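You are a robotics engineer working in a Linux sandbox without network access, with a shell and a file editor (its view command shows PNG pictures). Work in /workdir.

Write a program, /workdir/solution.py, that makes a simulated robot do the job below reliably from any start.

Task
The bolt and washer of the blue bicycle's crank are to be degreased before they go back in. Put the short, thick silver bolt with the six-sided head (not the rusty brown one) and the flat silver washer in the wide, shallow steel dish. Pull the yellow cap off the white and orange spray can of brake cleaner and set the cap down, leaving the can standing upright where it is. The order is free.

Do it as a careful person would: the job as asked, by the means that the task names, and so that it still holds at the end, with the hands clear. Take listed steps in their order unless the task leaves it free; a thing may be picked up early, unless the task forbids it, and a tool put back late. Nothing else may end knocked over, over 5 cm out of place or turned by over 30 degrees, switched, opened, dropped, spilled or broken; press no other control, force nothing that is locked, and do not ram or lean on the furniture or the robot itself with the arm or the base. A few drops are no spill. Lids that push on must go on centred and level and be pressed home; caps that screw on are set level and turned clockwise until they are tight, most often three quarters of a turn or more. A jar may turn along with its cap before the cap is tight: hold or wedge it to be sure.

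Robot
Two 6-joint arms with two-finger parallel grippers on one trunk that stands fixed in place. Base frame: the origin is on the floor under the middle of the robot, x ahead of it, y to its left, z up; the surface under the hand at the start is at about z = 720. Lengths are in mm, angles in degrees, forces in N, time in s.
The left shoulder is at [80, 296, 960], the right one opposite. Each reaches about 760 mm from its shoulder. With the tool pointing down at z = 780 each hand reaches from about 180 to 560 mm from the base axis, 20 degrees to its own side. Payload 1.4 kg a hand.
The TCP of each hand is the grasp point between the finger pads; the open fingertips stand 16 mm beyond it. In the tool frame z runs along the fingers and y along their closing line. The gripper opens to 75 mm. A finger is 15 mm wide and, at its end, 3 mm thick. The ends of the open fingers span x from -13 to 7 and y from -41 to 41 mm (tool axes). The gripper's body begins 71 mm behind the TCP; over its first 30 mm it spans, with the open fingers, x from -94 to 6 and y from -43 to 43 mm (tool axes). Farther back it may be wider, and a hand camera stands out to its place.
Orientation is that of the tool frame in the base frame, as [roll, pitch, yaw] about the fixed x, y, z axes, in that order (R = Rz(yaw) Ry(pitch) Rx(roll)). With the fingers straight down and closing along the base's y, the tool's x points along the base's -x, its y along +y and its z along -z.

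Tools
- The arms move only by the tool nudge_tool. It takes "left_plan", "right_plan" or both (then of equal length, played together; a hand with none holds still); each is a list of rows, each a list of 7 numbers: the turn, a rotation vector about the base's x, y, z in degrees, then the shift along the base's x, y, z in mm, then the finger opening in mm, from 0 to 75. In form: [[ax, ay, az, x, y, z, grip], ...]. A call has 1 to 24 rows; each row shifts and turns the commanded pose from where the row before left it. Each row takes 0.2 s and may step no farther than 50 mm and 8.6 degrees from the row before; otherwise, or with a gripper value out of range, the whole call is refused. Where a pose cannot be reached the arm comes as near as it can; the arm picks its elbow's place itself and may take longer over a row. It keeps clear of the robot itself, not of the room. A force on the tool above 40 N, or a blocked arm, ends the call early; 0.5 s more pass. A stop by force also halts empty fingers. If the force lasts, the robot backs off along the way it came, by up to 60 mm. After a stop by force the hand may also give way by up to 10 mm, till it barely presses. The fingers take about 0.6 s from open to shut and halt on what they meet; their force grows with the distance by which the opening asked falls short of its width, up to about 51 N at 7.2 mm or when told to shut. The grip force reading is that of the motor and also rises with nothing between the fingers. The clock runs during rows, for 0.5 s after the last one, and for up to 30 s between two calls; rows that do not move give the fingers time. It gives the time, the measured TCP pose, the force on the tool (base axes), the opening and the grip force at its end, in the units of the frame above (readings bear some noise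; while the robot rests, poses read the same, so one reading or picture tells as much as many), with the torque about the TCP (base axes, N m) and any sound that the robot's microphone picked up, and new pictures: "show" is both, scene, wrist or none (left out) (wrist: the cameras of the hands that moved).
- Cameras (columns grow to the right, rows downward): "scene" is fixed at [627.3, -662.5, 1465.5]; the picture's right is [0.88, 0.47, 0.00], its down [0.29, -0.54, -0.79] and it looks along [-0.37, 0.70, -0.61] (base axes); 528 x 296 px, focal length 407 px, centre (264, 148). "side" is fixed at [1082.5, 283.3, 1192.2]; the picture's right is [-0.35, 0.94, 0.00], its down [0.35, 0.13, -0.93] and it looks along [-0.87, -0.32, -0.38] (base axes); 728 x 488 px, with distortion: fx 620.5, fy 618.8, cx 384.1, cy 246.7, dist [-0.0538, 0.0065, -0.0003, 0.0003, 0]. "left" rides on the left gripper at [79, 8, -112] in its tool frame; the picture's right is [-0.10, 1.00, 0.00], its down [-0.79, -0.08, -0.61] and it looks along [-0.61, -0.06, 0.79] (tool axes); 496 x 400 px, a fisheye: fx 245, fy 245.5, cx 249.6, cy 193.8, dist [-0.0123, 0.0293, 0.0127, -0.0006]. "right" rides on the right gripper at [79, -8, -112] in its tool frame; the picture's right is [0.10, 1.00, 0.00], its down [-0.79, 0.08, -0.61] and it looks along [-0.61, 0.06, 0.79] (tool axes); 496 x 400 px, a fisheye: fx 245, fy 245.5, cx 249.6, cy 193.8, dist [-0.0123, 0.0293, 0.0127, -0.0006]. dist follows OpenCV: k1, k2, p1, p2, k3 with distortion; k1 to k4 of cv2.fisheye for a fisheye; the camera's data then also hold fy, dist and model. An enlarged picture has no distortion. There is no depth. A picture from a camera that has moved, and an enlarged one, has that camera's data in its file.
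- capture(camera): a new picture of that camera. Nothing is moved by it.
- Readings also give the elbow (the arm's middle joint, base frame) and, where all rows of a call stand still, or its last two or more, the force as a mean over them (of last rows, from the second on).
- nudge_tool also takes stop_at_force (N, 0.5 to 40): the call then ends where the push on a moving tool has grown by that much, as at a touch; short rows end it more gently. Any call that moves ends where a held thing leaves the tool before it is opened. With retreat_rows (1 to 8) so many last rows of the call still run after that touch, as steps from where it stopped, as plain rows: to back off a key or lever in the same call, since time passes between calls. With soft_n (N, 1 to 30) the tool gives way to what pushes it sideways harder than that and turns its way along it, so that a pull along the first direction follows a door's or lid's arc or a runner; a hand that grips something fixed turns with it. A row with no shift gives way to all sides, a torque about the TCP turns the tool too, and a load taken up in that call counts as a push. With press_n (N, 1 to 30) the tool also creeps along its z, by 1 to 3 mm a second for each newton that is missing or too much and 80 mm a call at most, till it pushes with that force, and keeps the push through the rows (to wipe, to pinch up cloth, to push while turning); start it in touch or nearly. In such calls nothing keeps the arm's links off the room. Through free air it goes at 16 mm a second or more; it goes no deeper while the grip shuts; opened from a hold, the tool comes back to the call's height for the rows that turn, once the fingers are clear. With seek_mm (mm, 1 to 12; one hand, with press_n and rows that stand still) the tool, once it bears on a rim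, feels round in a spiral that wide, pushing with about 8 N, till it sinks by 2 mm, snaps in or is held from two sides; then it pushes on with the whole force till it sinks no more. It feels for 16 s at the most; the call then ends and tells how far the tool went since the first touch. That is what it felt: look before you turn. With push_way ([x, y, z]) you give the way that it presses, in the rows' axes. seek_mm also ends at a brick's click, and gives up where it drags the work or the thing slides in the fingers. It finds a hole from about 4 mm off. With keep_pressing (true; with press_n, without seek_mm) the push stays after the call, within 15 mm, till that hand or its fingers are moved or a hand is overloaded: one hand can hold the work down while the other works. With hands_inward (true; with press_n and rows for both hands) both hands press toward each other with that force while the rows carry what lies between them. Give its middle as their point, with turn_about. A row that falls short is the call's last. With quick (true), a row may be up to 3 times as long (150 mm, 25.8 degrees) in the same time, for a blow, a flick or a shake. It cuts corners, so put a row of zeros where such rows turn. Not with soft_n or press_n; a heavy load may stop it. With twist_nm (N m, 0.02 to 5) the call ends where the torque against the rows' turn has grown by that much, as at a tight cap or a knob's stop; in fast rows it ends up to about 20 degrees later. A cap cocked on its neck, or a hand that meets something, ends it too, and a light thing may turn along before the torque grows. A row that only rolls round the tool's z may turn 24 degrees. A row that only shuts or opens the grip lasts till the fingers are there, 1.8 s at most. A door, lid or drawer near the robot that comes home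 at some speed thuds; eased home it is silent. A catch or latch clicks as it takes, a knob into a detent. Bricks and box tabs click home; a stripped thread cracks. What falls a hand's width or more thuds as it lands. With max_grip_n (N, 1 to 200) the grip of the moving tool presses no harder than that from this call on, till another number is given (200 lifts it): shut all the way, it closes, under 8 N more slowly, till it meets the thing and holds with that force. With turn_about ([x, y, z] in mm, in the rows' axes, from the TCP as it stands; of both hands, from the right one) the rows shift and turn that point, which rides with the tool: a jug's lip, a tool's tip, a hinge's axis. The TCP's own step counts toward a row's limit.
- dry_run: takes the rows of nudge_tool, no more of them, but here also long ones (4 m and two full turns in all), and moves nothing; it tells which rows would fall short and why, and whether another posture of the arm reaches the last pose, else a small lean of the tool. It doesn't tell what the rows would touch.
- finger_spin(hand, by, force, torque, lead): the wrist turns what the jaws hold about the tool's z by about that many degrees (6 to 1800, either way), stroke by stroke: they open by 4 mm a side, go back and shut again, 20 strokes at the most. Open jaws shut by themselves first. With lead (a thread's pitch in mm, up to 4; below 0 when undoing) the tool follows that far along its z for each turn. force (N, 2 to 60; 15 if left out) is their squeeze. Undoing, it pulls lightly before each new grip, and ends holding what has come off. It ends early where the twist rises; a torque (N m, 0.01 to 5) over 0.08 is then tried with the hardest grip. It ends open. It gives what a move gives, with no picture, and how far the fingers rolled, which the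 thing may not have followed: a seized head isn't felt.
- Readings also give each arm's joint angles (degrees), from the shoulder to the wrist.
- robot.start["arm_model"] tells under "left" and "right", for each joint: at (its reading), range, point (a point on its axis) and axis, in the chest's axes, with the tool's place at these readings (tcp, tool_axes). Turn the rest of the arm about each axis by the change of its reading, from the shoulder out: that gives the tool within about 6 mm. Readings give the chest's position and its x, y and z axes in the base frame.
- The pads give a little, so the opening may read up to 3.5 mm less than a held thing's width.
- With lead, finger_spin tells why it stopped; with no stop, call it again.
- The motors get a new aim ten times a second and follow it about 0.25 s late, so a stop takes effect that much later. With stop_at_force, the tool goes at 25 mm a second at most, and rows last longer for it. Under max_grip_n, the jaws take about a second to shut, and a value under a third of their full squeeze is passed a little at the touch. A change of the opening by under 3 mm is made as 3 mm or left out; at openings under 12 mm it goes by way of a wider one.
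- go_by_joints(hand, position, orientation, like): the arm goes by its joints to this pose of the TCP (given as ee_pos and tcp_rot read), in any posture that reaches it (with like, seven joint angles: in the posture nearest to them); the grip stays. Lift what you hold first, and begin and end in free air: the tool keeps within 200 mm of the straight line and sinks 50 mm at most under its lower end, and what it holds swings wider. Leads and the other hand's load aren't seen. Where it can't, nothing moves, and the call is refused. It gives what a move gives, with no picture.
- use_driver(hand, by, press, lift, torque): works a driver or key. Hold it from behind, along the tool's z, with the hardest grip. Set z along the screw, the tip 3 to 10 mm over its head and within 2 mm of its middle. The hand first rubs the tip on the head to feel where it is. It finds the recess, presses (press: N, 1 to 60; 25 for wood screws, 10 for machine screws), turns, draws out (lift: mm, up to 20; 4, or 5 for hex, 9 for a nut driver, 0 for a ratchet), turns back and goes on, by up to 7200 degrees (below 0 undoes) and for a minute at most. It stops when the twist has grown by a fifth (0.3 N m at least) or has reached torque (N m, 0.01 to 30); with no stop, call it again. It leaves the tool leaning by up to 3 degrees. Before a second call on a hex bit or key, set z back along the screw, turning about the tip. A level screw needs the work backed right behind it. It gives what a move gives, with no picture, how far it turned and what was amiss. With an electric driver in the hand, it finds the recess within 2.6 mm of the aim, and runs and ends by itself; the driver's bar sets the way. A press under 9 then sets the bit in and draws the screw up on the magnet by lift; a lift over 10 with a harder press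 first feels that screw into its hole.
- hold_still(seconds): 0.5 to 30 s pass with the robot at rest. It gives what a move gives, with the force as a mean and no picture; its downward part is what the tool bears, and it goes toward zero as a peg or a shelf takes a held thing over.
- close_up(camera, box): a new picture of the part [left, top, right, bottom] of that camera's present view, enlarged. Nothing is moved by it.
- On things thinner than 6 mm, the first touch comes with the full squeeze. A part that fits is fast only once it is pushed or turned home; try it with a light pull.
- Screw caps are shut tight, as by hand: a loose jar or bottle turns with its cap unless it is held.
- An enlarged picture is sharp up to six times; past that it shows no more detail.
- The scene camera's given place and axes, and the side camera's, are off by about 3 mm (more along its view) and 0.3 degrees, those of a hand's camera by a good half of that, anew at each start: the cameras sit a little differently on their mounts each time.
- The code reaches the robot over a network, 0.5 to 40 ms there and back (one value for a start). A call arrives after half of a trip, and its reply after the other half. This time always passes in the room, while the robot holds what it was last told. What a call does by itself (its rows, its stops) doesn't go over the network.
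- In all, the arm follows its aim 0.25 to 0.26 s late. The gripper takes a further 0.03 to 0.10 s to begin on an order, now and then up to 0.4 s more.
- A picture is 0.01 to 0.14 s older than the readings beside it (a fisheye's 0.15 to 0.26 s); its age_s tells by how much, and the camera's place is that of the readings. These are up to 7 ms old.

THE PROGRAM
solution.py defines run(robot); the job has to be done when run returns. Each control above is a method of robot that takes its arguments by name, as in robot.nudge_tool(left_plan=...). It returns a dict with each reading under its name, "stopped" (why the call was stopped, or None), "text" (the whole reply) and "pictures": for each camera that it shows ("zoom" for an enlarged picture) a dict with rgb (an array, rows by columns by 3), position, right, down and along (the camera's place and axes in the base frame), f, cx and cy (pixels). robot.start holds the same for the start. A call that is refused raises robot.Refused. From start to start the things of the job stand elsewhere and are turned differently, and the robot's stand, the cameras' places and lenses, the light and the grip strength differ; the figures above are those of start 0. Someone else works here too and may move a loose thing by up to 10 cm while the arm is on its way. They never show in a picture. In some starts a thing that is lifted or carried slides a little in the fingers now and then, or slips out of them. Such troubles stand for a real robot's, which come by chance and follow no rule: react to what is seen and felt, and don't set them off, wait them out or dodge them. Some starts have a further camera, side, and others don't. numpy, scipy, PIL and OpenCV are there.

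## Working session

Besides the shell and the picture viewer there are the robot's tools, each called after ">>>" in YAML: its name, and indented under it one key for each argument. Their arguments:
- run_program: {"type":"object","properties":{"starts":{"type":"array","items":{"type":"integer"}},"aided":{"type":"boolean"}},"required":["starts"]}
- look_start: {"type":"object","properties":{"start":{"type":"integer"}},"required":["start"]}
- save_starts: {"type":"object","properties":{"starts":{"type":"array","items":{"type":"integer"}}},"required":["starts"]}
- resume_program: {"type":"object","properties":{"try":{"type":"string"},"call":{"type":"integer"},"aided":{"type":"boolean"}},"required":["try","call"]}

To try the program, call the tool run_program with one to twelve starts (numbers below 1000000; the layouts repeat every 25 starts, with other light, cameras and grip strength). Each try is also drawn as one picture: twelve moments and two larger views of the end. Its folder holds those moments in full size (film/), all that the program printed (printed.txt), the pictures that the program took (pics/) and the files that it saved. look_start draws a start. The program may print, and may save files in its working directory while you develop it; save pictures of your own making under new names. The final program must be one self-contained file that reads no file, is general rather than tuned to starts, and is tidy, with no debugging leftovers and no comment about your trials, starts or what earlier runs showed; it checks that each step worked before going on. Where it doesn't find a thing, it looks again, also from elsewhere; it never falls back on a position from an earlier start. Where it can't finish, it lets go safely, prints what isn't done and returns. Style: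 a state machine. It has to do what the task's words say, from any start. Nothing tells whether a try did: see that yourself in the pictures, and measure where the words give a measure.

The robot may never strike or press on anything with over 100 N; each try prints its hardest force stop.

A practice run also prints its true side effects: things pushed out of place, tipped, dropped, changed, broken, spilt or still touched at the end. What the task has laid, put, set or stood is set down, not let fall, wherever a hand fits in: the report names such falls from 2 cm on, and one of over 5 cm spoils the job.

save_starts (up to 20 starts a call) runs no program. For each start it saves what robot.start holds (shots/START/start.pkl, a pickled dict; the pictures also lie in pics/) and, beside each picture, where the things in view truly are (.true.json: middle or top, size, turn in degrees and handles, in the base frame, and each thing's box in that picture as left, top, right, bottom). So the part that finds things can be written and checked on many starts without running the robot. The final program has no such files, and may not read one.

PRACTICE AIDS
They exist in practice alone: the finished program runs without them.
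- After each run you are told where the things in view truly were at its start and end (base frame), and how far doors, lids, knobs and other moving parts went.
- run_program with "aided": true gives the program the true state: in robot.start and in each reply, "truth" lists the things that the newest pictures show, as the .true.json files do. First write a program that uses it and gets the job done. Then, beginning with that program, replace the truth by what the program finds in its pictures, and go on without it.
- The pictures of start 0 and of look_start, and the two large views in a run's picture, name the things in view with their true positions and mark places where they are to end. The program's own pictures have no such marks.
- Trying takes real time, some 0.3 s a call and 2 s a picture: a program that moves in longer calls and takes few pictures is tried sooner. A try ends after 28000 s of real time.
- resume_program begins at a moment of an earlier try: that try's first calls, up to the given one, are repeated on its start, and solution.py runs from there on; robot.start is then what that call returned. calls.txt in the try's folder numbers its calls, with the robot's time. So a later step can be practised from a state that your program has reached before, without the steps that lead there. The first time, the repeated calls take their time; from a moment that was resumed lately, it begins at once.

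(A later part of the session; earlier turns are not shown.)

```bash
cd /workdir; python3 -c "
import pickle,json,glob,os
for i in range(40):
    s=pickle.load(open(f'shots/{i}/start.pkl','rb'))
    th={}
    for f in glob.glob(f'shots/{i}/pics/*.true.json'):
        for t in json.load(open(f))['things']: th[t['name']]=t
    print(i,list(s['pictures']),s['left_ee_pos'],s['right_ee_pos'],s['chest position'], s['pictures']['scene']['position'], s['pictures']['scene']['rgb'].shape)
    for n,t in th.items():
        if n!='pedal platform': print('     ',n,t['centre'],t.get('size'),t.get('yaw'),t.get('tilt'),t.get('foot_top_z'))
" | head -230
```

```text
0 ['scene', 'right', 'left', 'side'] [311.1, 243.9, 992.4] [290.0, -424.0, 991.1] [-0.0, 0.0, 959.9] [ 627.3 -662.5 1465.5] (296, 528, 3)
      crank bolt [431.0, -80.0, 732.0] [19.0, 19.0, 24.0] -37.0 0 [720.0, 744.0]
      parts dish [476.0, 260.0, 741.0] [150.0, 146.0, 42.0] -91.0 0 [720.0, 762.0]
      22 mm washer [327.0, 11.0, 721.0] [22.0, 19.0, 2.0] -163.0 0 [720.0, 722.0]
      brake cleaner can [448.0, 107.0, 801.0] [66.0, 66.0, 162.0] -168.0 0 [720.0, 881.0]
      lid [448.0, 107.0, 873.0] [66.0, 66.0, 46.0] -168.0 0 [850.0, 896.0]
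      open tin [330.0, -490.0, 757.0] [84.0, 84.0, 75.0] -90.0 0 [720.0, 795.0]
      pedal [413.0, -641.0, 730.0] [17.0, 15.0, 106.0] -10.0 90 [723.0, 738.0]
1 ['scene', 'right', 'left', 'side'] [258.7, 89.3, 1021.3] [304.1, -137.8, 993.4] [-0.0, 0.1, 959.9] [ 835.1  376.  1427.9] (296, 528, 3)
      crank bolt [336.0, -286.0, 732.0] [19.0, 19.0, 24.0] -34.0 0 [720.0, 744.0]
      parts dish [479.0, 221.0, 741.0] [150.0, 146.0, 42.0] 99.0 0 [720.0, 762.0]
      22 mm washer [296.0, 190.0, 721.0] [22.0, 19.0, 2.0] -43.0 0 [720.0, 722.0]
      brake cleaner can [489.0, -81.0, 801.0] [66.0, 66.0, 162.0] -46.0 0 [720.0, 881.0]
      lid [489.0, -81.0, 873.0] [66.0, 66.0, 46.0] -46.0 0 [850.0, 896.0]
      pliers handle [618.0, -270.0, 726.0] None None None None
      black pliers [625.0, -225.0, 725.0] [185.0, 32.0, 10.0] 10.0 0 [720.0, 730.0]
      13 mm spanner [591.0, -340.0, 723.0] [171.0, 27.0, 7.0] -177.0 0 [720.0, 727.0]
      red pliers [623.0, -292.0, 726.0] [165.0, 42.0, 12.0] 2.0 0 [720.0, 732.0]
2 ['scene', 'right', 'left', 'side'] [299.4, 145.2, 993.1] [294.3, -155.3, 993.0] [0.0, -0.0, 959.8] [ 768.6 -364.2 1835.2] (296, 528, 3)
      crank bolt [359.0, -163.0, 732.0] [19.0, 19.0, 24.0] -7.0 0 [720.0, 744.0]
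      parts dish [378.0, 261.0, 741.0] [150.0, 146.0, 42.0] -8.0 0 [720.0, 762.0]
      22 mm washer [415.0, 37.0, 721.0] [22.0, 19.0, 2.0] 6.0 0 [720.0, 722.0]
      brake cleaner can [416.0, -100.0, 801.0] [66.0, 66.0, 162.0] 93.0 0 [720.0, 881.0]
      lid [416.0, -100.0, 873.0] [66.0, 66.0, 46.0] 93.0 0 [850.0, 896.0]
      screwdriver [658.0, 160.0, 728.0] [152.0, 16.0, 19.0] -152.0 30 [716.0, 741.0]
      pliers handle [618.0, -270.0, 726.0] None None None None
      black pliers [625.0, -225.0, 725.0] [185.0, 32.0, 10.0] 10.0 0 [720.0, 730.0]
      13 mm spanner [591.0, -340.0, 723.0] [171.0, 27.0, 7.0] -177.0 0 [720.0, 727.0]
      red pliers [623.0, -292.0, 726.0] [165.0, 42.0, 12.0] 2.0 0 [720.0, 732.0]
3 ['scene', 'right', 'left', 'side'] [291.1, 160.1, 992.4] [275.2, -447.7, 991.2] [0.1, 0.0, 959.9] [ 652.8 -856.3 1780.3] (296, 528, 3)
      crank bolt [489.0, -175.0, 732.0] [19.0, 19.0, 24.0] 123.0 0 [720.0, 744.0]
      parts dish [436.0, 224.0, 741.0] [150.0, 146.0, 42.0] 122.0 0 [720.0, 762.0]
      22 mm washer [288.0, 2.0, 721.0] [22.0, 19.0, 2.0] 147.0 0 [720.0, 722.0]
      brake cleaner can [486.0, 63.0, 801.0] [66.0, 66.0, 162.0] 3.0 0 [720.0, 881.0]
      lid [486.0, 63.0, 873.0] [66.0, 66.0, 46.0] 3.0 0 [850.0, 896.0]
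      open tin [280.0, -540.0, 757.0] [84.0, 84.0, 75.0] -90.0 0 [720.0, 795.0]
      pedal [363.0, -691.0, 730.0] [17.0, 15.0, 106.0] -10.0 90 [723.0, 738.0]
      13 mm spanner [591.0, -340.0, 723.0] [171.0, 27.0, 7.0] -177.0 0 [720.0, 727.0]
      screwdriver [658.0, 160.0, 728.0] [152.0, 16.0, 19.0] -152.0 30 [716.0, 741.0]
4 ['scene', 'right', 'left', 'side'] [290.3, 166.0, 1024.2] [273.8, -445.5, 1015.5] [-0.2, 0.0, 960.1] [ 684.9 -451.1 1599.8] (296, 528, 3)
      crank bolt [379.0, -169.0, 732.0] [19.0, 19.0, 24.0] 58.0 0 [720.0, 744.0]
      parts dish [465.0, 194.0, 741.0] [150.0, 146.0, 42.0] -90.0 0 [720.0, 762.0]
      22 mm washer [309.0, 74.0, 721.0] [22.0, 19.0, 2.0] 132.0 0 [720.0, 722.0]
      brake cleaner can [523.0, 36.0, 801.0] [66.0, 66.0, 162.0] -4.0 0 [720.0, 881.0]
      open tin [280.0, -540.0, 757.0] [84.0, 84.0, 75.0] -90.0 0 [720.0, 795.0]
      lid [523.0, 36.0, 873.0] [66.0, 66.0, 46.0] -4.0 0 [850.0, 896.0]
      pedal [363.0, -691.0, 730.0] [17.0, 15.0, 106.0] -10.0 90 [723.0, 738.0]
      13 mm spanner [591.0, -340.0, 723.0] [171.0, 27.0, 7.0] -177.0 0 [720.0, 727.0]
      screwdriver [658.0, 161.0, 728.0] [152.0, 16.0, 19.0] -152.0 30 [716.0, 741.0]
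5 ['scene', 'right', 'left', 'side'] [251.4, 105.5, 1030.2] [259.6, -463.3, 989.6] [0.1, -0.1, 960.1] [ 615.7  575.  1482.7] (296, 528, 3)
      crank bolt [458.0, -184.0, 732.0] [19.0, 19.0, 24.0] -148.0 0 [720.0, 744.0]
      parts dish [482.0, 191.0, 741.0] [150.0, 146.0, 42.0] -72.0 0 [720.0, 762.0]
      22 mm washer [579.0, 36.0, 721.0] [22.0, 19.0, 2.0] 146.0 0 [720.0, 722.0]
      brake cleaner can [674.0, -36.0, 801.0] [66.0, 66.0, 162.0] -158.0 0 [720.0, 881.0]
      open tin [380.0, -590.0, 757.0] [84.0, 84.0, 75.0] -90.0 0 [720.0, 795.0]
      pedal [463.0, -741.0, 730.0] [17.0, 15.0, 106.0] -10.0 90 [723.0, 738.0]
6 ['scene', 'right', 'left', 'side'] [293.0, 163.3, 993.2] [303.1, -137.9, 992.6] [0.1, -0.1, 960.1] [ 869.1 -299.8 1415.9] (296, 528, 3)
      crank bolt [393.0, -171.0, 732.0] [19.0, 19.0, 24.0] 53.0 0 [720.0, 744.0]
      parts dish [535.0, 141.0, 741.0] [150.0, 146.0, 42.0] 65.0 0 [720.0, 762.0]
      22 mm washer [371.0, 121.0, 721.0] [22.0, 19.0, 2.0] 101.0 0 [720.0, 722.0]
      brake cleaner can [477.0, -28.0, 801.0] [66.0, 66.0, 162.0] -98.0 0 [720.0, 881.0]
      lid [477.0, -28.0, 873.0] [66.0, 66.0, 46.0] -98.0 0 [850.0, 896.0]
7 ['scene', 'right', 'left', 'side'] [306.5, 134.8, 993.3] [261.1, -466.4, 991.7] [0.0, -0.1, 960.1] [ 828.1 -425.2 1624.5] (296, 528, 3)
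      crank bolt [559.0, -217.0, 732.0] [19.0, 19.0, 24.0] 20.0 0 [720.0, 744.0]
      parts dish [471.0, 198.0, 741.0] [150.0, 146.0, 42.0] 155.0 0 [720.0, 762.0]
      22 mm washer [389.0, 15.0, 721.0] [22.0, 19.0, 2.0] 23.0 0 [720.0, 722.0]
      brake cleaner can [666.0, -16.0, 801.0] [66.0, 66.0, 162.0] 120.0 0 [720.0, 881.0]
      open tin [380.0, -540.0, 757.0] [84.0, 84.0, 75.0] -90.0 0 [720.0, 795.0]
      pedal [463.0, -691.0, 730.0] [17.0, 15.0, 106.0] -10.0 90 [723.0, 738.0]
      lid [666.0, -16.0, 873.0] [66.0, 66.0, 46.0] 120.0 0 [850.0, 896.0]
8 ['scene', 'right', 'left', 'side'] [330.7, 211.6, 993.4] [277.4, -439.8, 989.6] [-0.0, -0.0, 960.0] [1088.7  -35.  1385.7] (296, 528, 3)
      crank bolt [581.0, -46.0, 732.0] [19.0, 19.0, 24.0] 147.0 0 [720.0, 744.0]
      parts dish [529.0, 179.0, 741.0] [150.0, 146.0, 42.0] 96.0 0 [720.0, 762.0]
      22 mm washer [404.0, 141.0, 721.0] [22.0, 19.0, 2.0] -25.0 0 [720.0, 722.0]
      brake cleaner can [451.0, -9.0, 801.0] [66.0, 66.0, 162.0] 36.0 0 [720.0, 881.0]
      open tin [380.0, -490.0, 757.0] [84.0, 84.0, 75.0] -90.0 0 [720.0, 795.0]
      lid [451.0, -9.0, 873.0] [66.0, 66.0, 46.0] 36.0 0 [850.0, 896.0]
      pedal [463.0, -641.0, 730.0] [17.0, 15.0, 106.0] -10.0 90 [723.0, 738.0]
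9 ['scene', 'right', 'left', 'side'] [307.7, 245.4, 1014.8] [267.5, -56.7, 993.3] [-0.2, 0.0, 960.0] [ 716.1 -234.7 1488.6] (296, 528, 3)
      crank bolt [362.0, -147.0, 732.0] [19.0, 19.0, 24.0] -168.0 0 [720.0, 744.0]
      parts dish [405.0, 339.0, 741.0] [150.0, 146.0, 42.0] -62.0 0 [720.0, 762.0]
      22 mm washer [241.0, 158.0, 721.0] [22.0, 19.0, 2.0] -88.0 0 [720.0, 722.0]
      brake cleaner can [419.0, -14.0, 801.0] [66.0, 66.0, 162.0] -137.0 0 [720.0, 881.0]
      lid [419.0, -14.0, 873.0] [66.0, 66.0, 46.0] -137.0 0 [850.0, 896.0]
      screwdriver [658.0, 211.0, 728.0] [152.0, 16.0, 19.0] -152.0 30 [716.0, 741.0]
10 ['scene', 'right', 'left', 'side'] [310.3, 125.9, 993.1] [265.1, -460.9, 991.6] [0.0, -0.0, 960.0] [1374.4 -393.5 1613.2] (296, 528, 3)
      crank bolt [560.0, -112.0, 732.0] [19.0, 19.0, 24.0] 152.0 0 [720.0, 744.0]
      parts dish [512.0, 266.0, 741.0] [150.0, 146.0, 42.0] -111.0 0 [720.0, 762.0]
      22 mm washer [435.0, 70.0, 721.0] [22.0, 19.0, 2.0] -154.0 0 [720.0, 722.0]
      brake cleaner can [479.0, -102.0, 801.0] [66.0, 66.0, 162.0] 86.0 0 [720.0, 881.0]
      open tin [330.0, -490.0, 757.0] [84.0, 84.0, 75.0] -90.0 0 [720.0, 795.0]
      lid [479.0, -102.0, 873.0] [66.0, 66.0, 46.0] 86.0 0 [850.0, 896.0]
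      pedal [413.0, -641.0, 730.0] [17.0, 15.0, 106.0] -10.0 90 [723.0, 738.0]
11 ['scene', 'right', 'left', 'side'] [287.5, 169.4, 993.0] [269.6, -453.5, 1019.8] [-0.1, -0.2, 960.1] [1033.2  353.9 1441.8] (296, 528, 3)
      crank bolt [421.0, -242.0, 732.0] [19.0, 19.0, 24.0] -158.0 0 [720.0, 744.0]
      parts dish [526.0, 300.0, 741.0] [150.0, 146.0, 42.0] 74.0 0 [720.0, 762.0]
      22 mm washer [470.0, 162.0, 721.0] [22.0, 19.0, 2.0] 14.0 0 [720.0, 722.0]
      brake cleaner can [557.0, -55.0, 801.0] [66.0, 66.0, 162.0] -164.0 0 [720.0, 881.0]
      open tin [330.0, -490.0, 757.0] [84.0, 84.0, 75.0] -90.0 0 [720.0, 795.0]
      pedal [413.0, -641.0, 730.0] [17.0, 15.0, 106.0] -10.0 90 [723.0, 738.0]
      lid [557.0, -55.0, 873.0] [66.0, 66.0, 46.0] -164.0 0 [850.0, 896.0]
12 ['scene', 'right', 'left', 'side'] [256.8, 87.6, 1016.3] [266.5, -460.5, 990.9] [-0.0, 0.3, 960.0] [1176.3 -397.2 1841.8] (296, 528, 3)
      crank bolt [536.0, -292.0, 732.0] [19.0, 19.0, 24.0] -145.0 0 [720.0, 744.0]
      parts dish [440.0, 258.0, 741.0] [150.0, 146.0, 42.0] 148.0 0 [720.0, 762.0]
      22 mm washer [396.0, 20.0, 721.0] [22.0, 19.0, 2.0] 57.0 0 [720.0, 722.0]
      brake cleaner can [614.0, 28.0, 801.0] [66.0, 66.0, 162.0] -120.0 0 [720.0, 881.0]
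      open tin [330.0, -540.0, 757.0] [84.0, 84.0, 75.0] -90.0 0 [720.0, 795.0]
      pedal [413.0, -691.0, 730.0] [17.0, 15.0, 106.0] -10.0 90 [723.0, 738.0]
      lid [614.0, 28.0, 873.0] [66.0, 66.0, 46.0] -120.0 0 [850.0, 896.0]
13 ['scene', 'right', 'left', 'side'] [290.5, 164.2, 993.2] [305.4, -132.0, 993.0] [-0.1, -0.0, 960.1] [ 797.7  566.5 1357.2] (296, 528, 3)
      crank bolt [483.0, -62.0, 732.0] [19.0, 19.0, 24.0] 60.0 0 [720.0, 744.0]
      parts dish [430.0, 242.0, 741.0] [150.0, 146.0, 42.0] -174.0 0 [720.0, 762.0]
      22 mm washer [437.0, 67.0, 721.0] [22.0, 19.0, 2.0] 108.0 0 [720.0, 722.0]
      brake cleaner can [592.0, -17.0, 801.0] [66.0, 66.0, 162.0] 79.0 0 [720.0, 881.0]
      lid [592.0, -17.0, 873.0] [66.0, 66.0, 46.0] 79.0 0 [850.0, 896.0]
      open tin [330.0, -490.0, 757.0] [84.0, 84.0, 75.0] -90.0 0 [720.0, 795.0]
14 ['scene', 'right', 'left', 'side'] [290.8, 162.3, 992.9] [278.9, -436.5, 990.8] [-0.2, -0.0, 960.1] [1148.3 -681.5 1545.7] (296, 528, 3)
      crank bolt [406.0, -145.0, 732.0] [19.0, 19.0, 24.0] 89.0 0 [720.0, 744.0]
      parts dish [333.0, 293.0, 741.0] [150.0, 146.0, 42.0] -57.0 0 [720.0, 762.0]
      22 mm washer [298.0, 117.0, 721.0] [22.0, 19.0, 2.0] 121.0 0 [720.0, 722.0]
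      brake cleaner can [487.0, -12.0, 801.0] [66.0, 66.0, 162.0] 77.0 0 [720.0, 881.0]
      open tin [280.0, -490.0, 757.0] [84.0, 84.0, 75.0] -90.0 0 [720.0, 795.0]
      lid [487.0, -12.0, 873.0] [66.0, 66.0, 46.0] 77.0 0 [850.0, 896.0]
      pedal [363.0, -641.0, 730.0] [17.0, 15.0, 106.0] -10.0 90 [723.0, 738.0]
      screwdriver [658.0, 210.0, 728.0] [152.0, 16.0, 19.0] -152.0 30 [716.0, 741.0]
      13 mm spanner [591.0, -290.0, 723.0] [171.0, 27.0, 7.0] -177.0 0 [720.0, 727.0]
15 ['scene', 'right', 'left', 'side'] [262.3, 70.0, 1018.7] [297.2, -158.1, 1027.1] [-0.0, -0.0, 960.0] [ 730.3  258.5 1609.1] (296, 528, 3)
      crank bolt [433.0, -260.0, 732.0] [19.0, 19.0, 24.0] -180.0 0 [720.0, 744.0]
      parts dish [426.0, 252.0, 741.0] [150.0, 146.0, 42.0] -117.0 0 [720.0, 762.0]
      22 mm washer [282.0, 104.0, 721.0] [22.0, 19.0, 2.0] -33.0 0 [720.0, 722.0]
      brake cleaner can [502.0, -123.0, 801.0] [66.0, 66.0, 162.0] -11.0 0 [720.0, 881.0]
      lid [502.0, -123.0, 873.0] [66.0, 66.0, 46.0] -11.0 0 [850.0, 896.0]
16 ['scene', 'right', 'left', 'side'] [279.2, 182.4, 1016.4] [262.7, -71.4, 992.8] [-0.1, 0.1, 960.0] [ 101.2  730.1 1290. ] (296, 528, 3)
      crank bolt [367.0, -114.0, 732.0] [19.0, 19.0, 24.0] 153.0 0 [720.0, 744.0]
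      parts dish [391.0, 223.0, 741.0] [150.0, 146.0, 42.0] 125.0 0 [720.0, 762.0]
      22 mm washer [240.0, 152.0, 721.0] [22.0, 19.0, 2.0] 53.0 0 [720.0, 722.0]
      brake cleaner can [512.0, 63.0, 801.0] [66.0, 66.0, 162.0] -120.0 0 [720.0, 881.0]
      lid [512.0, 63.0, 873.0] [66.0, 66.0, 46.0] -120.0 0 [850.0, 896.0]
17 ['scene', 'right', 'left', 'side'] [284.9, 272.1, 992.0] [298.4, -405.9, 992.1] [-0.2, -0.0, 960.0] [ 844.  -239.2 1586.6] (296, 528, 3)
      crank bolt [373.0, -102.0, 732.0] [19.0, 19.0, 24.0] -35.0 0 [720.0, 744.0]
      parts dish [398.0, 294.0, 741.0] [150.0, 146.0, 42.0] -174.0 0 [720.0, 762.0]
      22 mm washer [298.0, 190.0, 721.0] [22.0, 19.0, 2.0] -32.0 0 [720.0, 722.0]
      brake cleaner can [531.0, 94.0, 801.0] [66.0, 66.0, 162.0] -172.0 0 [720.0, 881.0]
      open tin [280.0, -540.0, 757.0] [84.0, 84.0, 75.0] -90.0 0 [720.0, 795.0]
      lid [531.0, 94.0, 873.0] [66.0, 66.0, 46.0] -172.0 0 [850.0, 896.0]
      pedal [363.0, -691.0, 730.0] [17.0, 15.0, 106.0] -10.0 90 [723.0, 738.0]
      13 mm spanner [591.0, -340.0, 723.0] [171.0, 27.0, 7.0] -177.0 0 [720.0, 727.0]
      red pliers [623.0, -292.0, 726.0] [165.0, 42.0, 12.0] 2.0 0 [720.0, 732.0]
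      pliers handle [618.0, -270.0, 726.0] None None None None
      screwdriver [658.0, 160.0, 728.0] [152.0, 16.0, 19.0] -152.0 30 [716.0, 741.0]
18 ['scene', 'right', 'left', 'side'] [339.4, 220.5, 1027.3] [286.5, -427.4, 989.9] [-0.0, 0.0, 959.8] [ 425.  -580.6 1610.7] (296, 528, 3)
      crank bolt [444.0, -46.0, 732.0] [19.0, 19.0, 24.0] -8.0 0 [720.0, 744.0]
      parts dish [472.0, 275.0, 741.0] [150.0, 146.0, 42.0] 80.0 0 [720.0, 762.0]
      22 mm washer [366.0, 93.0, 721.0] [22.0, 19.0, 2.0] -11.0 0 [720.0, 722.0]
      brake cleaner can [535.0, 37.0, 801.0] [66.0, 66.0, 162.0] -107.0 0 [720.0, 881.0]
      open tin [330.0, -540.0, 757.0] [84.0, 84.0, 75.0] -90.0 0 [720.0, 795.0]
      lid [535.0, 37.0, 873.0] [66.0, 66.0, 46.0] -107.0 0 [850.0, 896.0]
      pedal [413.0, -691.0, 730.0] [17.0, 15.0, 106.0] -10.0 90 [723.0, 738.0]
      13 mm spanner [641.0, -340.0, 723.0] [171.0, 27.0, 7.0] -177.0 0 [720.0, 727.0]
19 ['scene', 'right', 'left', 'side'] [298.2, 152.2, 992.4] [261.3, -94.8, 1029.0] [-0.1, -0.0, 959.9] [ 852.3  244.1 1579. ] (296, 528, 3)
      crank bolt [368.0, -225.0, 732.0] [19.0, 19.0, 24.0] 88.0 0 [720.0, 744.0]
      parts dish [538.0, 224.0, 741.0] [150.0, 146.0, 42.0] 121.0 0 [720.0, 762.0]
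      22 mm washer [562.0, 56.0, 721.0] [22.0, 19.0, 2.0] -1.0 0 [720.0, 722.0]
      brake cleaner can [459.0, -43.0, 801.0] [66.0, 66.0, 162.0] 17.0 0 [720.0, 881.0]
      lid [459.0, -43.0, 873.0] [66.0, 66.0, 46.0] 17.0 0 [850.0, 896.0]
20 ['scene', 'right', 'left', 'side'] [297.9, 259.1, 1025.6] [291.1, -413.4, 991.4] [-0.0, 0.1, 960.2] [ 679.5 -476.  1579.6] (296, 528, 3)
      crank bolt [476.0, -116.0, 732.0] [19.0, 19.0, 24.0] -126.0 0 [720.0, 744.0]
      parts dish [469.0, 306.0, 741.0] [150.0, 146.0, 42.0] 105.0 0 [720.0, 762.0]
      22 mm washer [256.0, 164.0, 721.0] [22.0, 19.0, 2.0] 77.0 0 [720.0, 722.0]
      brake cleaner can [546.0, 83.0, 801.0] [66.0, 66.0, 162.0] 6.0 0 [720.0, 881.0]
      open tin [280.0, -490.0, 757.0] [84.0, 84.0, 75.0] -90.0 0 [720.0, 795.0]
      lid [546.0, 83.0, 873.0] [66.0, 66.0, 46.0] 6.0 0 [850.0, 896.0]
      pedal [363.0, -641.0, 730.0] [17.0, 15.0, 106.0] -10.0 90 [723.0, 738.0]
      13 mm spanner [591.0, -290.0, 723.0] [171.0, 27.0, 7.0] -177.0 0 [720.0, 727.0]
      screwdriver [658.0, 210.0, 728.0] [152.0, 16.0, 19.0] -152.0 30 [716.0, 741.0]
      red pliers [623.0, -242.0, 726.0] [165.0, 42.0, 12.0] 2.0 0 [720.0, 732.0]
21 ['scene', 'right', 'left', 'side'] [258.8, 88.9, 992.8] [307.6, -132.6, 993.4] [-0.0, 0.1, 959.9] [ 439.6  654.6 1305.6] (296, 528, 3)
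      crank bolt [385.0, -118.0, 732.0] [19.0, 19.0, 24.0] 75.0 0 [720.0, 744.0]
      parts dish [383.0, 126.0, 741.0] [150.0, 146.0, 42.0] 74.0 0 [720.0, 762.0]
      22 mm washer [352.0, -5.0, 721.0] [22.0, 19.0, 2.0] -14.0 0 [720.0, 722.0]
      brake cleaner can [488.0, -57.0, 801.0] [66.0, 66.0, 162.0] 122.0 0 [720.0, 881.0]
      lid [488.0, -57.0, 873.0] [66.0, 66.0, 46.0] 122.0 0 [850.0, 896.0]
      pliers handle [618.0, -320.0, 726.0] None None None None
      black pliers [625.0, -275.0, 725.0] [185.0, 32.0, 10.0] 10.0 0 [720.0, 730.0]
22 ['scene', 'right', 'left', 'side'] [288.1, 168.1, 993.0] [298.2, -148.1, 992.6] [0.1, 0.0, 960.1] [ 658.5  499.8 1491.4] (296, 528, 3)
      crank bolt [330.0, -110.0, 732.0] [19.0, 19.0, 24.0] -2.0 0 [720.0, 744.0]
      parts dish [398.0, 254.0, 741.0] [150.0, 146.0, 42.0] -30.0 0 [720.0, 762.0]
      22 mm washer [386.0, 61.0, 721.0] [22.0, 19.0, 2.0] 79.0 0 [720.0, 722.0]
      brake cleaner can [484.0, -73.0, 801.0] [66.0, 66.0, 162.0] 123.0 0 [720.0, 881.0]
      lid [484.0, -73.0, 873.0] [66.0, 66.0, 46.0] 123.0 0 [850.0, 896.0]
      screwdriver [658.0, 160.0, 728.0] [152.0, 16.0, 19.0] -152.0 30 [716.0, 741.0]
      pliers handle [618.0, -270.0, 726.0] None None None None
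      black pliers [625.0, -225.0, 725.0] [185.0, 32.0, 10.0] 10.0 0 [720.0, 730.0]
      13 mm spanner [591.0, -340.0, 723.0] [171.0, 27.0, 7.0] -177.0 0 [720.0, 727.0]
      red pliers [623.0, -292.0, 726.0] [165.0, 42.0, 12.0] 2.0 0 [720.0, 732.0]
23 ['scene', 'right', 'left', 'side'] [308.6, 124.2, 993.5] [261.0, -465.9, 991.3] [0.0, 0.2, 960.1] [1124.1  -92.  1365.3] (296, 528, 3)
      crank bolt [463.0, -279.0, 732.0] [19.0, 19.0, 24.0] 71.0 0 [720.0, 744.0]
      parts dish [429.0, 279.0, 741.0] [150.0, 146.0, 42.0] 6.0 0 [720.0, 762.0]
      22 mm washer [455.0, 143.0, 721.0] [22.0, 19.0, 2.0] 119.0 0 [720.0, 722.0]
      brake cleaner can [447.0, -82.0, 801.0] [66.0, 66.0, 162.0] -103.0 0 [720.0, 881.0]
      open tin [330.0, -540.0, 757.0] [84.0, 84.0, 75.0] -90.0 0 [720.0, 795.0]
      lid [447.0, -82.0, 873.0] [66.0, 66.0, 46.0] -103.0 0 [850.0, 896.0]
      pedal [413.0, -691.0, 730.0] [17.0, 15.0, 106.0] -10.0 90 [723.0, 738.0]
24 ['scene', 'right', 'left', 'side'] [261.2, 83.1, 992.9] [284.7, -174.2, 992.7] [0.0, 0.1, 959.9] [ 354.2  744.1 1365.6] (296, 528, 3)
      crank bolt [318.0, -249.0, 732.0] [19.0, 19.0, 24.0] -67.0 0 [720.0, 744.0]
      parts dish [356.0, 268.0, 741.0] [150.0, 146.0, 42.0] -51.0 0 [720.0, 762.0]
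      22 mm washer [347.0, 35.0, 721.0] [22.0, 19.0, 2.0] 80.0 0 [720.0, 722.0]
      brake cleaner can [409.0, -80.0, 801.0] [66.0, 66.0, 162.0] -53.0 0 [720.0, 881.0]
      lid [409.0, -80.0, 873.0] [66.0, 66.0, 46.0] -53.0 0 [850.0, 896.0]
      13 mm spanner [591.0, -340.0, 723.0] [171.0, 27.0, 7.0] -177.0 0 [720.0, 727.0]
      open tin [280.0, -540.0, 757.0] [84.0, 84.0, 75.0] -90.0 0 [720.0, 795.0]
      pliers handle [618.0, -270.0, 726.0] None None None None
      black pliers [625.0, -225.0, 725.0] [185.0, 32.0, 10.0] 10.0 0 [720.0, 730.0]
      red pliers [623.0, -292.0, 726.0] [165.0, 42.0, 12.0] 2.0 0 [720.0, 732.0]
      screwdriver [658.0, 160.0, 728.0] [152.0, 16.0, 19.0] -152.0 30 [716.0, 741.0]
25 ['scene', 'right', 'left', 'side'] [282.9, 178.2, 1026.2] [289.2, -423.5, 991.2] [-0.0, 0.1, 960.0] [ 994.2  -70.9 1479.7] (296, 528, 3)
      crank bolt [431.0, -80.0, 732.0] [19.0, 19.0, 24.0] -37.0 0 [720.0, 744.0]
      parts dish [476.0, 260.0, 741.0] [150.0, 146.0, 42.0] -91.0 0 [720.0, 762.0]
      22 mm washer [327.0, 11.0, 721.0] [22.0, 19.0, 2.0] -163.0 0 [720.0, 722.0]
      brake cleaner can [448.0, 107.0, 801.0] [66.0, 66.0, 162.0] -168.0 0 [720.0, 881.0]
      lid [448.0, 107.0, 873.0] [66.0, 66.0, 46.0] -168.0 0 [850.0, 896.0]
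      open tin [330.0, -490.0, 757.0] [84.0, 84.0, 75.0] -90.0 0 [720.0, 795.0]
      pedal [413.0, -641.0, 730.0] [17.0, 15.0, 106.0] -10.0 90 [723.0, 738.0]
26 ['scene', 'right', 'left', 'side'] [314.1, 114.4, 993.5] [295.0, -157.1, 993.3] [0.1, 0.1, 960.0] [ 897.6  266.2 1427.4] (296, 528, 3)
      crank bolt [336.0, -286.0, 732.0] [19.0, 19.0, 24.0] -34.0 0 [720.0, 744.0]
      parts dish [479.0, 221.0, 741.0] [150.0, 146.0, 42.0] 99.0 0 [720.0, 762.0]
      22 mm washer [296.0, 190.0, 721.0] [22.0, 19.0, 2.0] -43.0 0 [720.0, 722.0]
      brake cleaner can [489.0, -81.0, 801.0] [66.0, 66.0, 162.0] -46.0 0 [720.0, 881.0]
      lid [489.0, -81.0, 873.0] [66.0, 66.0, 46.0] -46.0 0 [850.0, 896.0]
      screwdriver [658.0, 160.0, 728.0] [152.0, 16.0, 19.0] -152.0 30 [716.0, 741.0]Exception ignored on flushing sys.stdout:
BrokenPipeError: [Errno 32] Broken pipe
```

```bash
cd /workdir; mkdir -p v dev; cat > dev/mont.py <<'E'
import sys,cv2,numpy as np
def mont(ims,cols,out,scale=1,labels=None):
    h=max(i.shape[0] for i in ims); w=max(i.shape[1] for i in ims)
    rows=(len(ims)+cols-1)//cols
    M=np.zeros((rows*h,cols*w,3),np.uint8)
    for k,i in enumerate(ims):
        if i.ndim==2: i=cv2.cvtColor(i,cv2.COLOR_GRAY2BGR)
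        i=i.copy()
        if labels: cv2.putText(i,str(labels[k]),(3,14),0,0.5,(0,255,255),1)
        r,c=divmod(k,cols); M[r*h:r*h+i.shape[0],c*w:c*w+i.shape[1]]=i
    if scale!=1: M=cv2.resize(M,None,fx=scale,fy=scale,interpolation=cv2.INTER_AREA if scale<1 else cv2.INTER_CUBIC)
    cv2.imwrite(out,M)
if __name__=='__main__':
    out,cols,scale=sys.argv[1],int(sys.argv[2]),float(sys.argv[3])
    fs=sys.argv[4:]
    mont([cv2.imread(f) for f in fs],cols,out,scale,[f.split('/')[-1][:-4] if 'shots' not in f else f.split('/')[1] for f in fs])
E
python3 dev/mont.py v/a.png 3 1 $(for i in 1 2 3 5 7 8 9 10 12 14 16 21; do echo shots/$i/pics/000_scene.png; done)
python3 dev/mont.py v/b.png 3 1 $(for i in 1 2 5 7 9 16; do echo shots/$i/pics/000_left.png; done)
python3 dev/mont.py v/c.png 3 0.75 $(for i in 1 2 5 7 9 16; do echo shots/$i/pics/000_side.png; done)
for i in $(seq 0 39); do ls shots/$i/pics/*side.png >/dev/null; done
```

```text
(no output)
```

View /workdir/v/a.png

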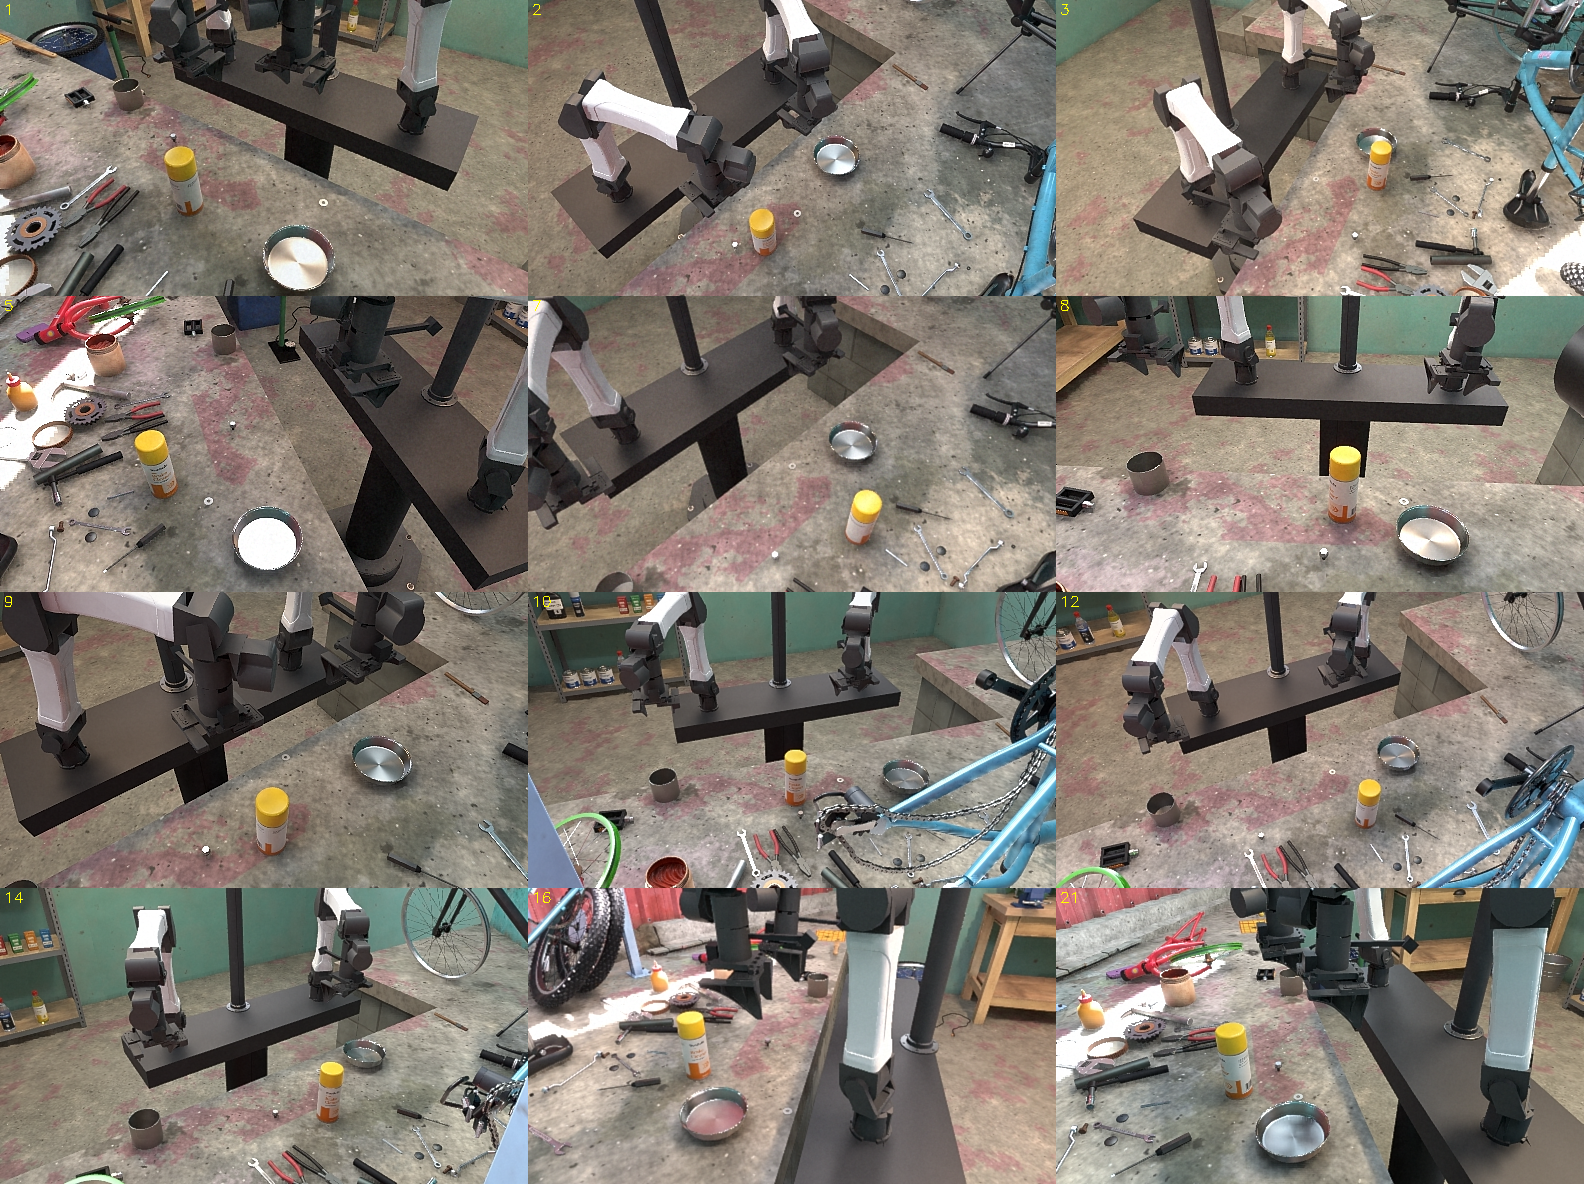

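View /workdir/v/b.png

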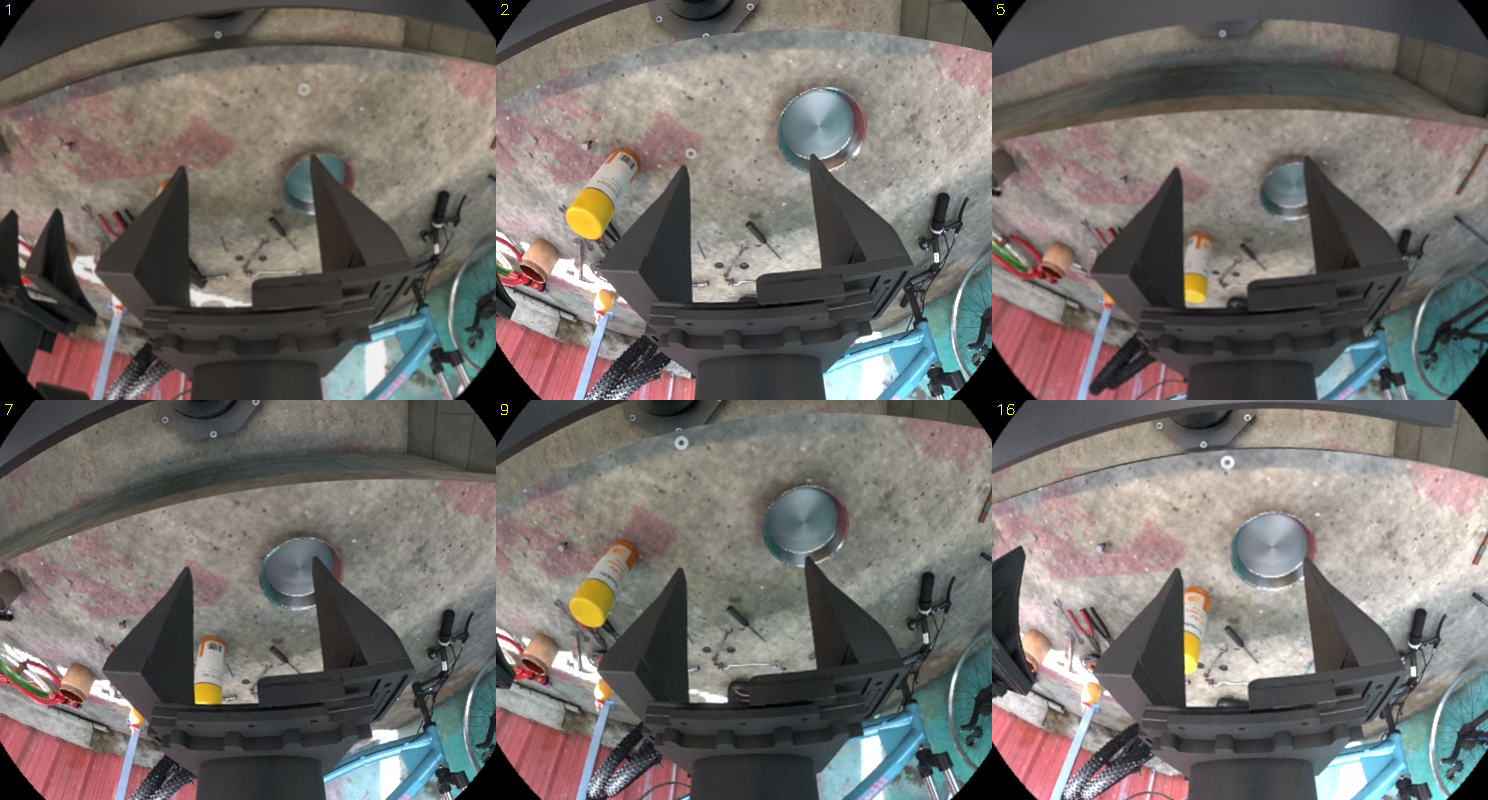

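View /workdir/v/c.png

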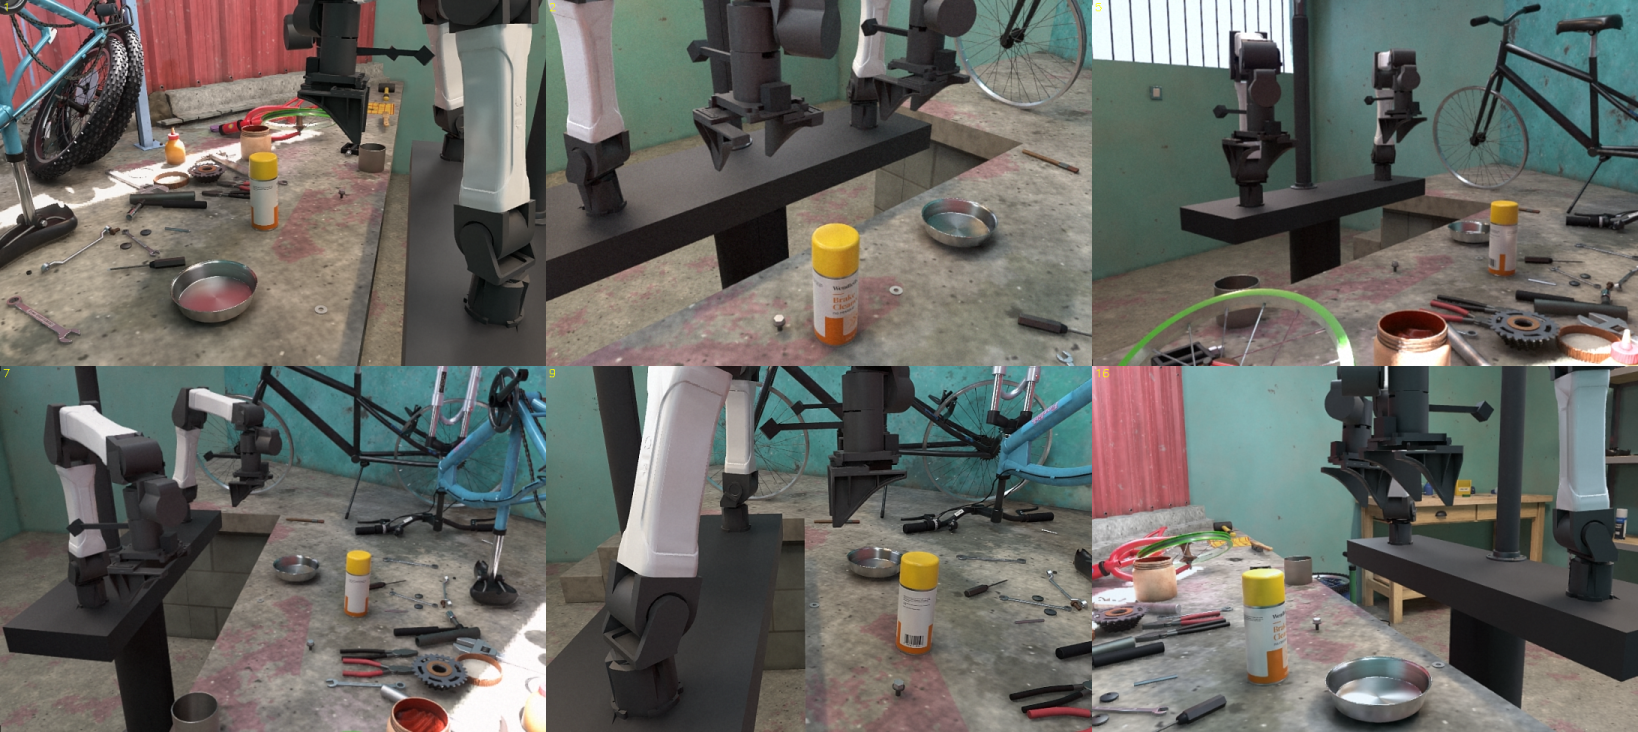

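```bash
cd /workdir; cat > solution.py <<'E'
import numpy as np, pickle, time
def run(robot):
    log=[]
    def show(tag,r):
        log.append((tag,r)); print(tag,'|',r['text'].replace('\n',' ; ')[:1500])
    print([a for a in dir(robot) if not a.startswith('_')])
    print(robot.start.keys())
    sc=robot.start['pictures']['scene']
    for t in robot.start['truth']['things'] if isinstance(robot.start['truth'],dict) else robot.start['truth']:
        print(t)
    def proj(p,c):
        d=np.array(p)-c['position']; z=d@c['along']
        return c['cx']+c['f']*(d@c['right'])/z, c['cy']+c['f']*(d@c['down'])/z
    for p,w in (([327,11,721],44),([431,-80,732],44),([400,0,720],132)):
        u,v=proj(p,sc)
        t=time.time()
        r=robot.close_up(camera='scene',box=[int(u-w),int(v-w*.56),int(u+w),int(v+w*.56)]); show('cu',r)
        print(time.time()-t,{k:(v.shape if k=='rgb' else v) for k,v in r['pictures']['zoom'].items()})
    r=robot.close_up(camera='left',box=[80,70,163,137]); show('cul',r)
    print({k:(v.shape if k=='rgb' else v) for k,v in r['pictures']['zoom'].items()})
    r=robot.close_up(camera='left',box=[0,0,496,400]); show('cul',r)
    print({k:(v.shape if k=='rgb' else v) for k,v in r['pictures']['zoom'].items()})
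    r=robot.close_up(camera='left',box=[100,50,300,250]); show('cul',r)
    print({k:(v.shape if k=='rgb' else v) for k,v in r['pictures']['zoom'].items()})
    for i in range(3):
        r=robot.nudge_tool(left_plan=[[0,0,0,0,0,0,75]]); show('zero',r)
    for i in range(4):
        r=robot.nudge_tool(left_plan=[[0,0,0,0,-2,0,75]]); show('y-2',r)
    r=robot.nudge_tool(left_plan=[[0,0,0,0,-30,-20,75]]*4,show='wrist'); show('mv',r)
    r=robot.dry_run(left_plan=[[0,0,0,300,0,0,75]]); show('dry',r); print(r.keys())
    r=robot.dry_run(left_plan=[[0,0,0,0,-500,0,75]]); show('dry',r)
    r=robot.dry_run(left_plan=[[0,0,0,10,0,0,75]]); show('dry',r)
    r=robot.nudge_tool(left_plan=[[0,0,0,0,0,-20,40]]*4,show='wrist'); show('mv',r)
    r=robot.nudge_tool(left_plan=[[0,0,0,0,0,-10,30]]*20,stop_at_force=6,show='both'); show('touch',r)
    r=robot.hold_still(seconds=1); show('hold',r)
    r=robot.nudge_tool(left_plan=[[0,0,0,0,0,0,0]]*3,show='wrist'); show('shut',r)
    r=robot.nudge_tool(left_plan=[[0,0,0,0,0,10,0]]*3,show='wrist'); show('up',r)
    r=robot.capture(camera='left'); show('cap',r)
    pickle.dump(log,open('log.pkl','wb'))
E
```

```text
(no output)
```

>>> run_program:
  starts: [0]
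  aided: true

```text
start 0: the program ran to its end; ended at 17 s after 23 calls; force stops 0; side effects: none; picture: runs/003_start0/film.png
truly, at the start (base frame, mm): crank bolt middle [431.0, -80.0, 732.0], turned -37.0 degrees; parts dish middle [476.0, 260.0, 741.0], turned -91.0 degrees; 22 mm washer middle [327.0, 11.0, 721.0], turned -163.0 degrees; brake cleaner can middle [448.0, 107.0, 801.0], turned -168.0 degrees; lid middle [448.0, 107.0, 873.0], turned -168.0 degrees; open tin middle [330.0, -490.0, 757.0], turned -90.0 degrees; pedal middle [413.0, -641.0, 730.0], turned -10.0 degrees; pedal platform middle [410.0, -654.0, 730.0], turned to 0.0 degrees (shut 0.0, open 360.0)
truly, at the end (base frame, mm): crank bolt middle [431.0, -80.0, 732.0], turned -37.0 degrees; parts dish middle [476.0, 260.0, 741.0], turned -91.0 degrees; 22 mm washer middle [327.0, 11.0, 721.0], turned -163.0 degrees; brake cleaner can middle [448.0, 107.0, 801.0], turned -167.0 degrees; lid middle [448.0, 107.0, 873.0], turned -167.0 degrees; open tin middle [330.0, -490.0, 757.0], turned -90.0 degrees; pedal middle [413.0, -641.0, 730.0], turned -10.0 degrees; pedal platform middle [410.0, -654.0, 730.0], turned to 0.0 degrees (shut 0.0, open 360.0); screwdriver middle [708.0, 211.0, 728.0], turned -152.0 degrees; steel pin middle [729.0, 51.0, 723.0], turned -177.0 degrees
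truly, parts that move: pedal platform turns from 0 (shut) to 360 (open) degrees: 0 at the start, 0 to 0 on the way, 0 at the end; pliers handle turns from 0 (shut) to 28 (open) degrees: 0 at the start, 0 to 0 on the way, 0 at the end
 line, as far along as the tool got
hold | time: 14.6 ; left_ee_pos: [326.1, 105.1, 739.4] ; left_tcp_rot: [-178.1, 3.2, 179.9] ; left_ft_force: [0.1, -0.6, -0.1] ; left_mean force: [0.37, -0.1, -0.79] ; left_moment: [-0.05, -0.1, -0.01] ; left_gripper_width: 30.0 ; left_grasp_force: 0.1 ; left_joint angles: [32.2, 37.7, 0.0, 114.0, 24.6, 90.1, 32.0] ; left_elbow: [213.1, 203.0, 1169.0] ; right_ee_pos: [290.0, -424.0, 991.2] ; right_tcp_rot: [-179.1, 0.0, 179.6] ; right_ft_force: [0.4, 0.7, -0.2] ; right_mean force: [0.1, 0.16, 0.04] ; right_moment: [-0.04, 0.02, -0.01] ; right_gripper_width: 74.9 ; right_grasp_force: 0.0 ; right_joint angles: [-24.0, 6.0, 0.0, 95.8, 77.9, 90.8, -23.6] ; right_elbow: [103.1, -319.2, 1222.8] ; chest position: [-0.0, 0.0, 959.9] ; chest axes: [[1.0, 0.0, 0.0], [0.0, 1.0, 0.0], [0.0, 0.0, 1.0]]
shut | time: 16.0 ; left_ee_pos: [326.2, 105.5, 739.5] ; left_tcp_rot: [-178.1, 3.2, 179.9] ; left_ft_force: [1.4, -0.9, -0.2] ; left_mean force: [0.21, -0.45, -0.77] ; left_moment: [-0.05, -0.12, 0.02] ; left_gripper_width: 0.0 ; left_grasp_force: 39.4 ; left_joint angles: [32.1, 37.7, 0.0, 114.0, 24.6, 90.1, 32.0] ; left_elbow: [213.8, 203.1, 1168.9] ; right_ee_pos: [290.0, -424.0, 991.2] ; right_tcp_rot: [-179.1, 0.0, 179.6] ; right_ft_force: [-0.4, -0.2, 0.6] ; right_mean force: [0.03, -0.01, -0.13] ; right_moment: [0.0, 0.0, 0.04] ; right_gripper_width: 74.9 ; right_grasp_force: 0.1 ; right_joint angles: [-24.0, 6.0, 0.0, 95.8, 77.9, 90.8, -23.6] ; right_elbow: [103.1, -319.2, 1222.8] ; left joints allow a turn about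 the tool's z of: [160.0, -80.0] ; chest position: [-0.0, 0.0, 959.9] ; chest axes: [[1.0, 0.0, 0.0], [0.0, 1.0, 0.0], [0.0, 0.0, 1.0]]
up | time: 17.1 ; left_ee_pos: [318.4, 110.9, 765.4] ; left_tcp_rot: [-179.1, 1.6, 179.9] ; left_ft_force: [-0.3, 1.1, -2.5] ; left_moment: [-0.05, -0.02, 0.01] ; left_gripper_width: 0.0 ; left_grasp_force: 40.2 ; left_joint angles: [32.1, 33.5, 0.0, 113.6, 31.1, 90.1, 31.9] ; left_elbow: [199.8, 212.1, 1180.0] ; right_ee_pos: [290.0, -424.0, 991.2] ; right_tcp_rot: [-179.1, 0.0, 179.6] ; right_ft_force: [0.2, -0.4, 0.5] ; right_moment: [0.0, 0.0, -0.02] ; right_gripper_width: 74.9 ; right_grasp_force: 0.1 ; right_joint angles: [-24.0, 6.0, 0.0, 95.8, 77.9, 90.8, -23.6] ; right_elbow: [103.1, -319.2, 1222.8] ; left joints allow a turn about the tool's z of: [160.0, -80.0] ; chest position: [-0.0, 0.0, 959.9] ; chest axes: [[1.0, 0.0, 0.0], [0.0, 1.0, 0.0], [0.0, 0.0, 1.0]]
cap | taken
```

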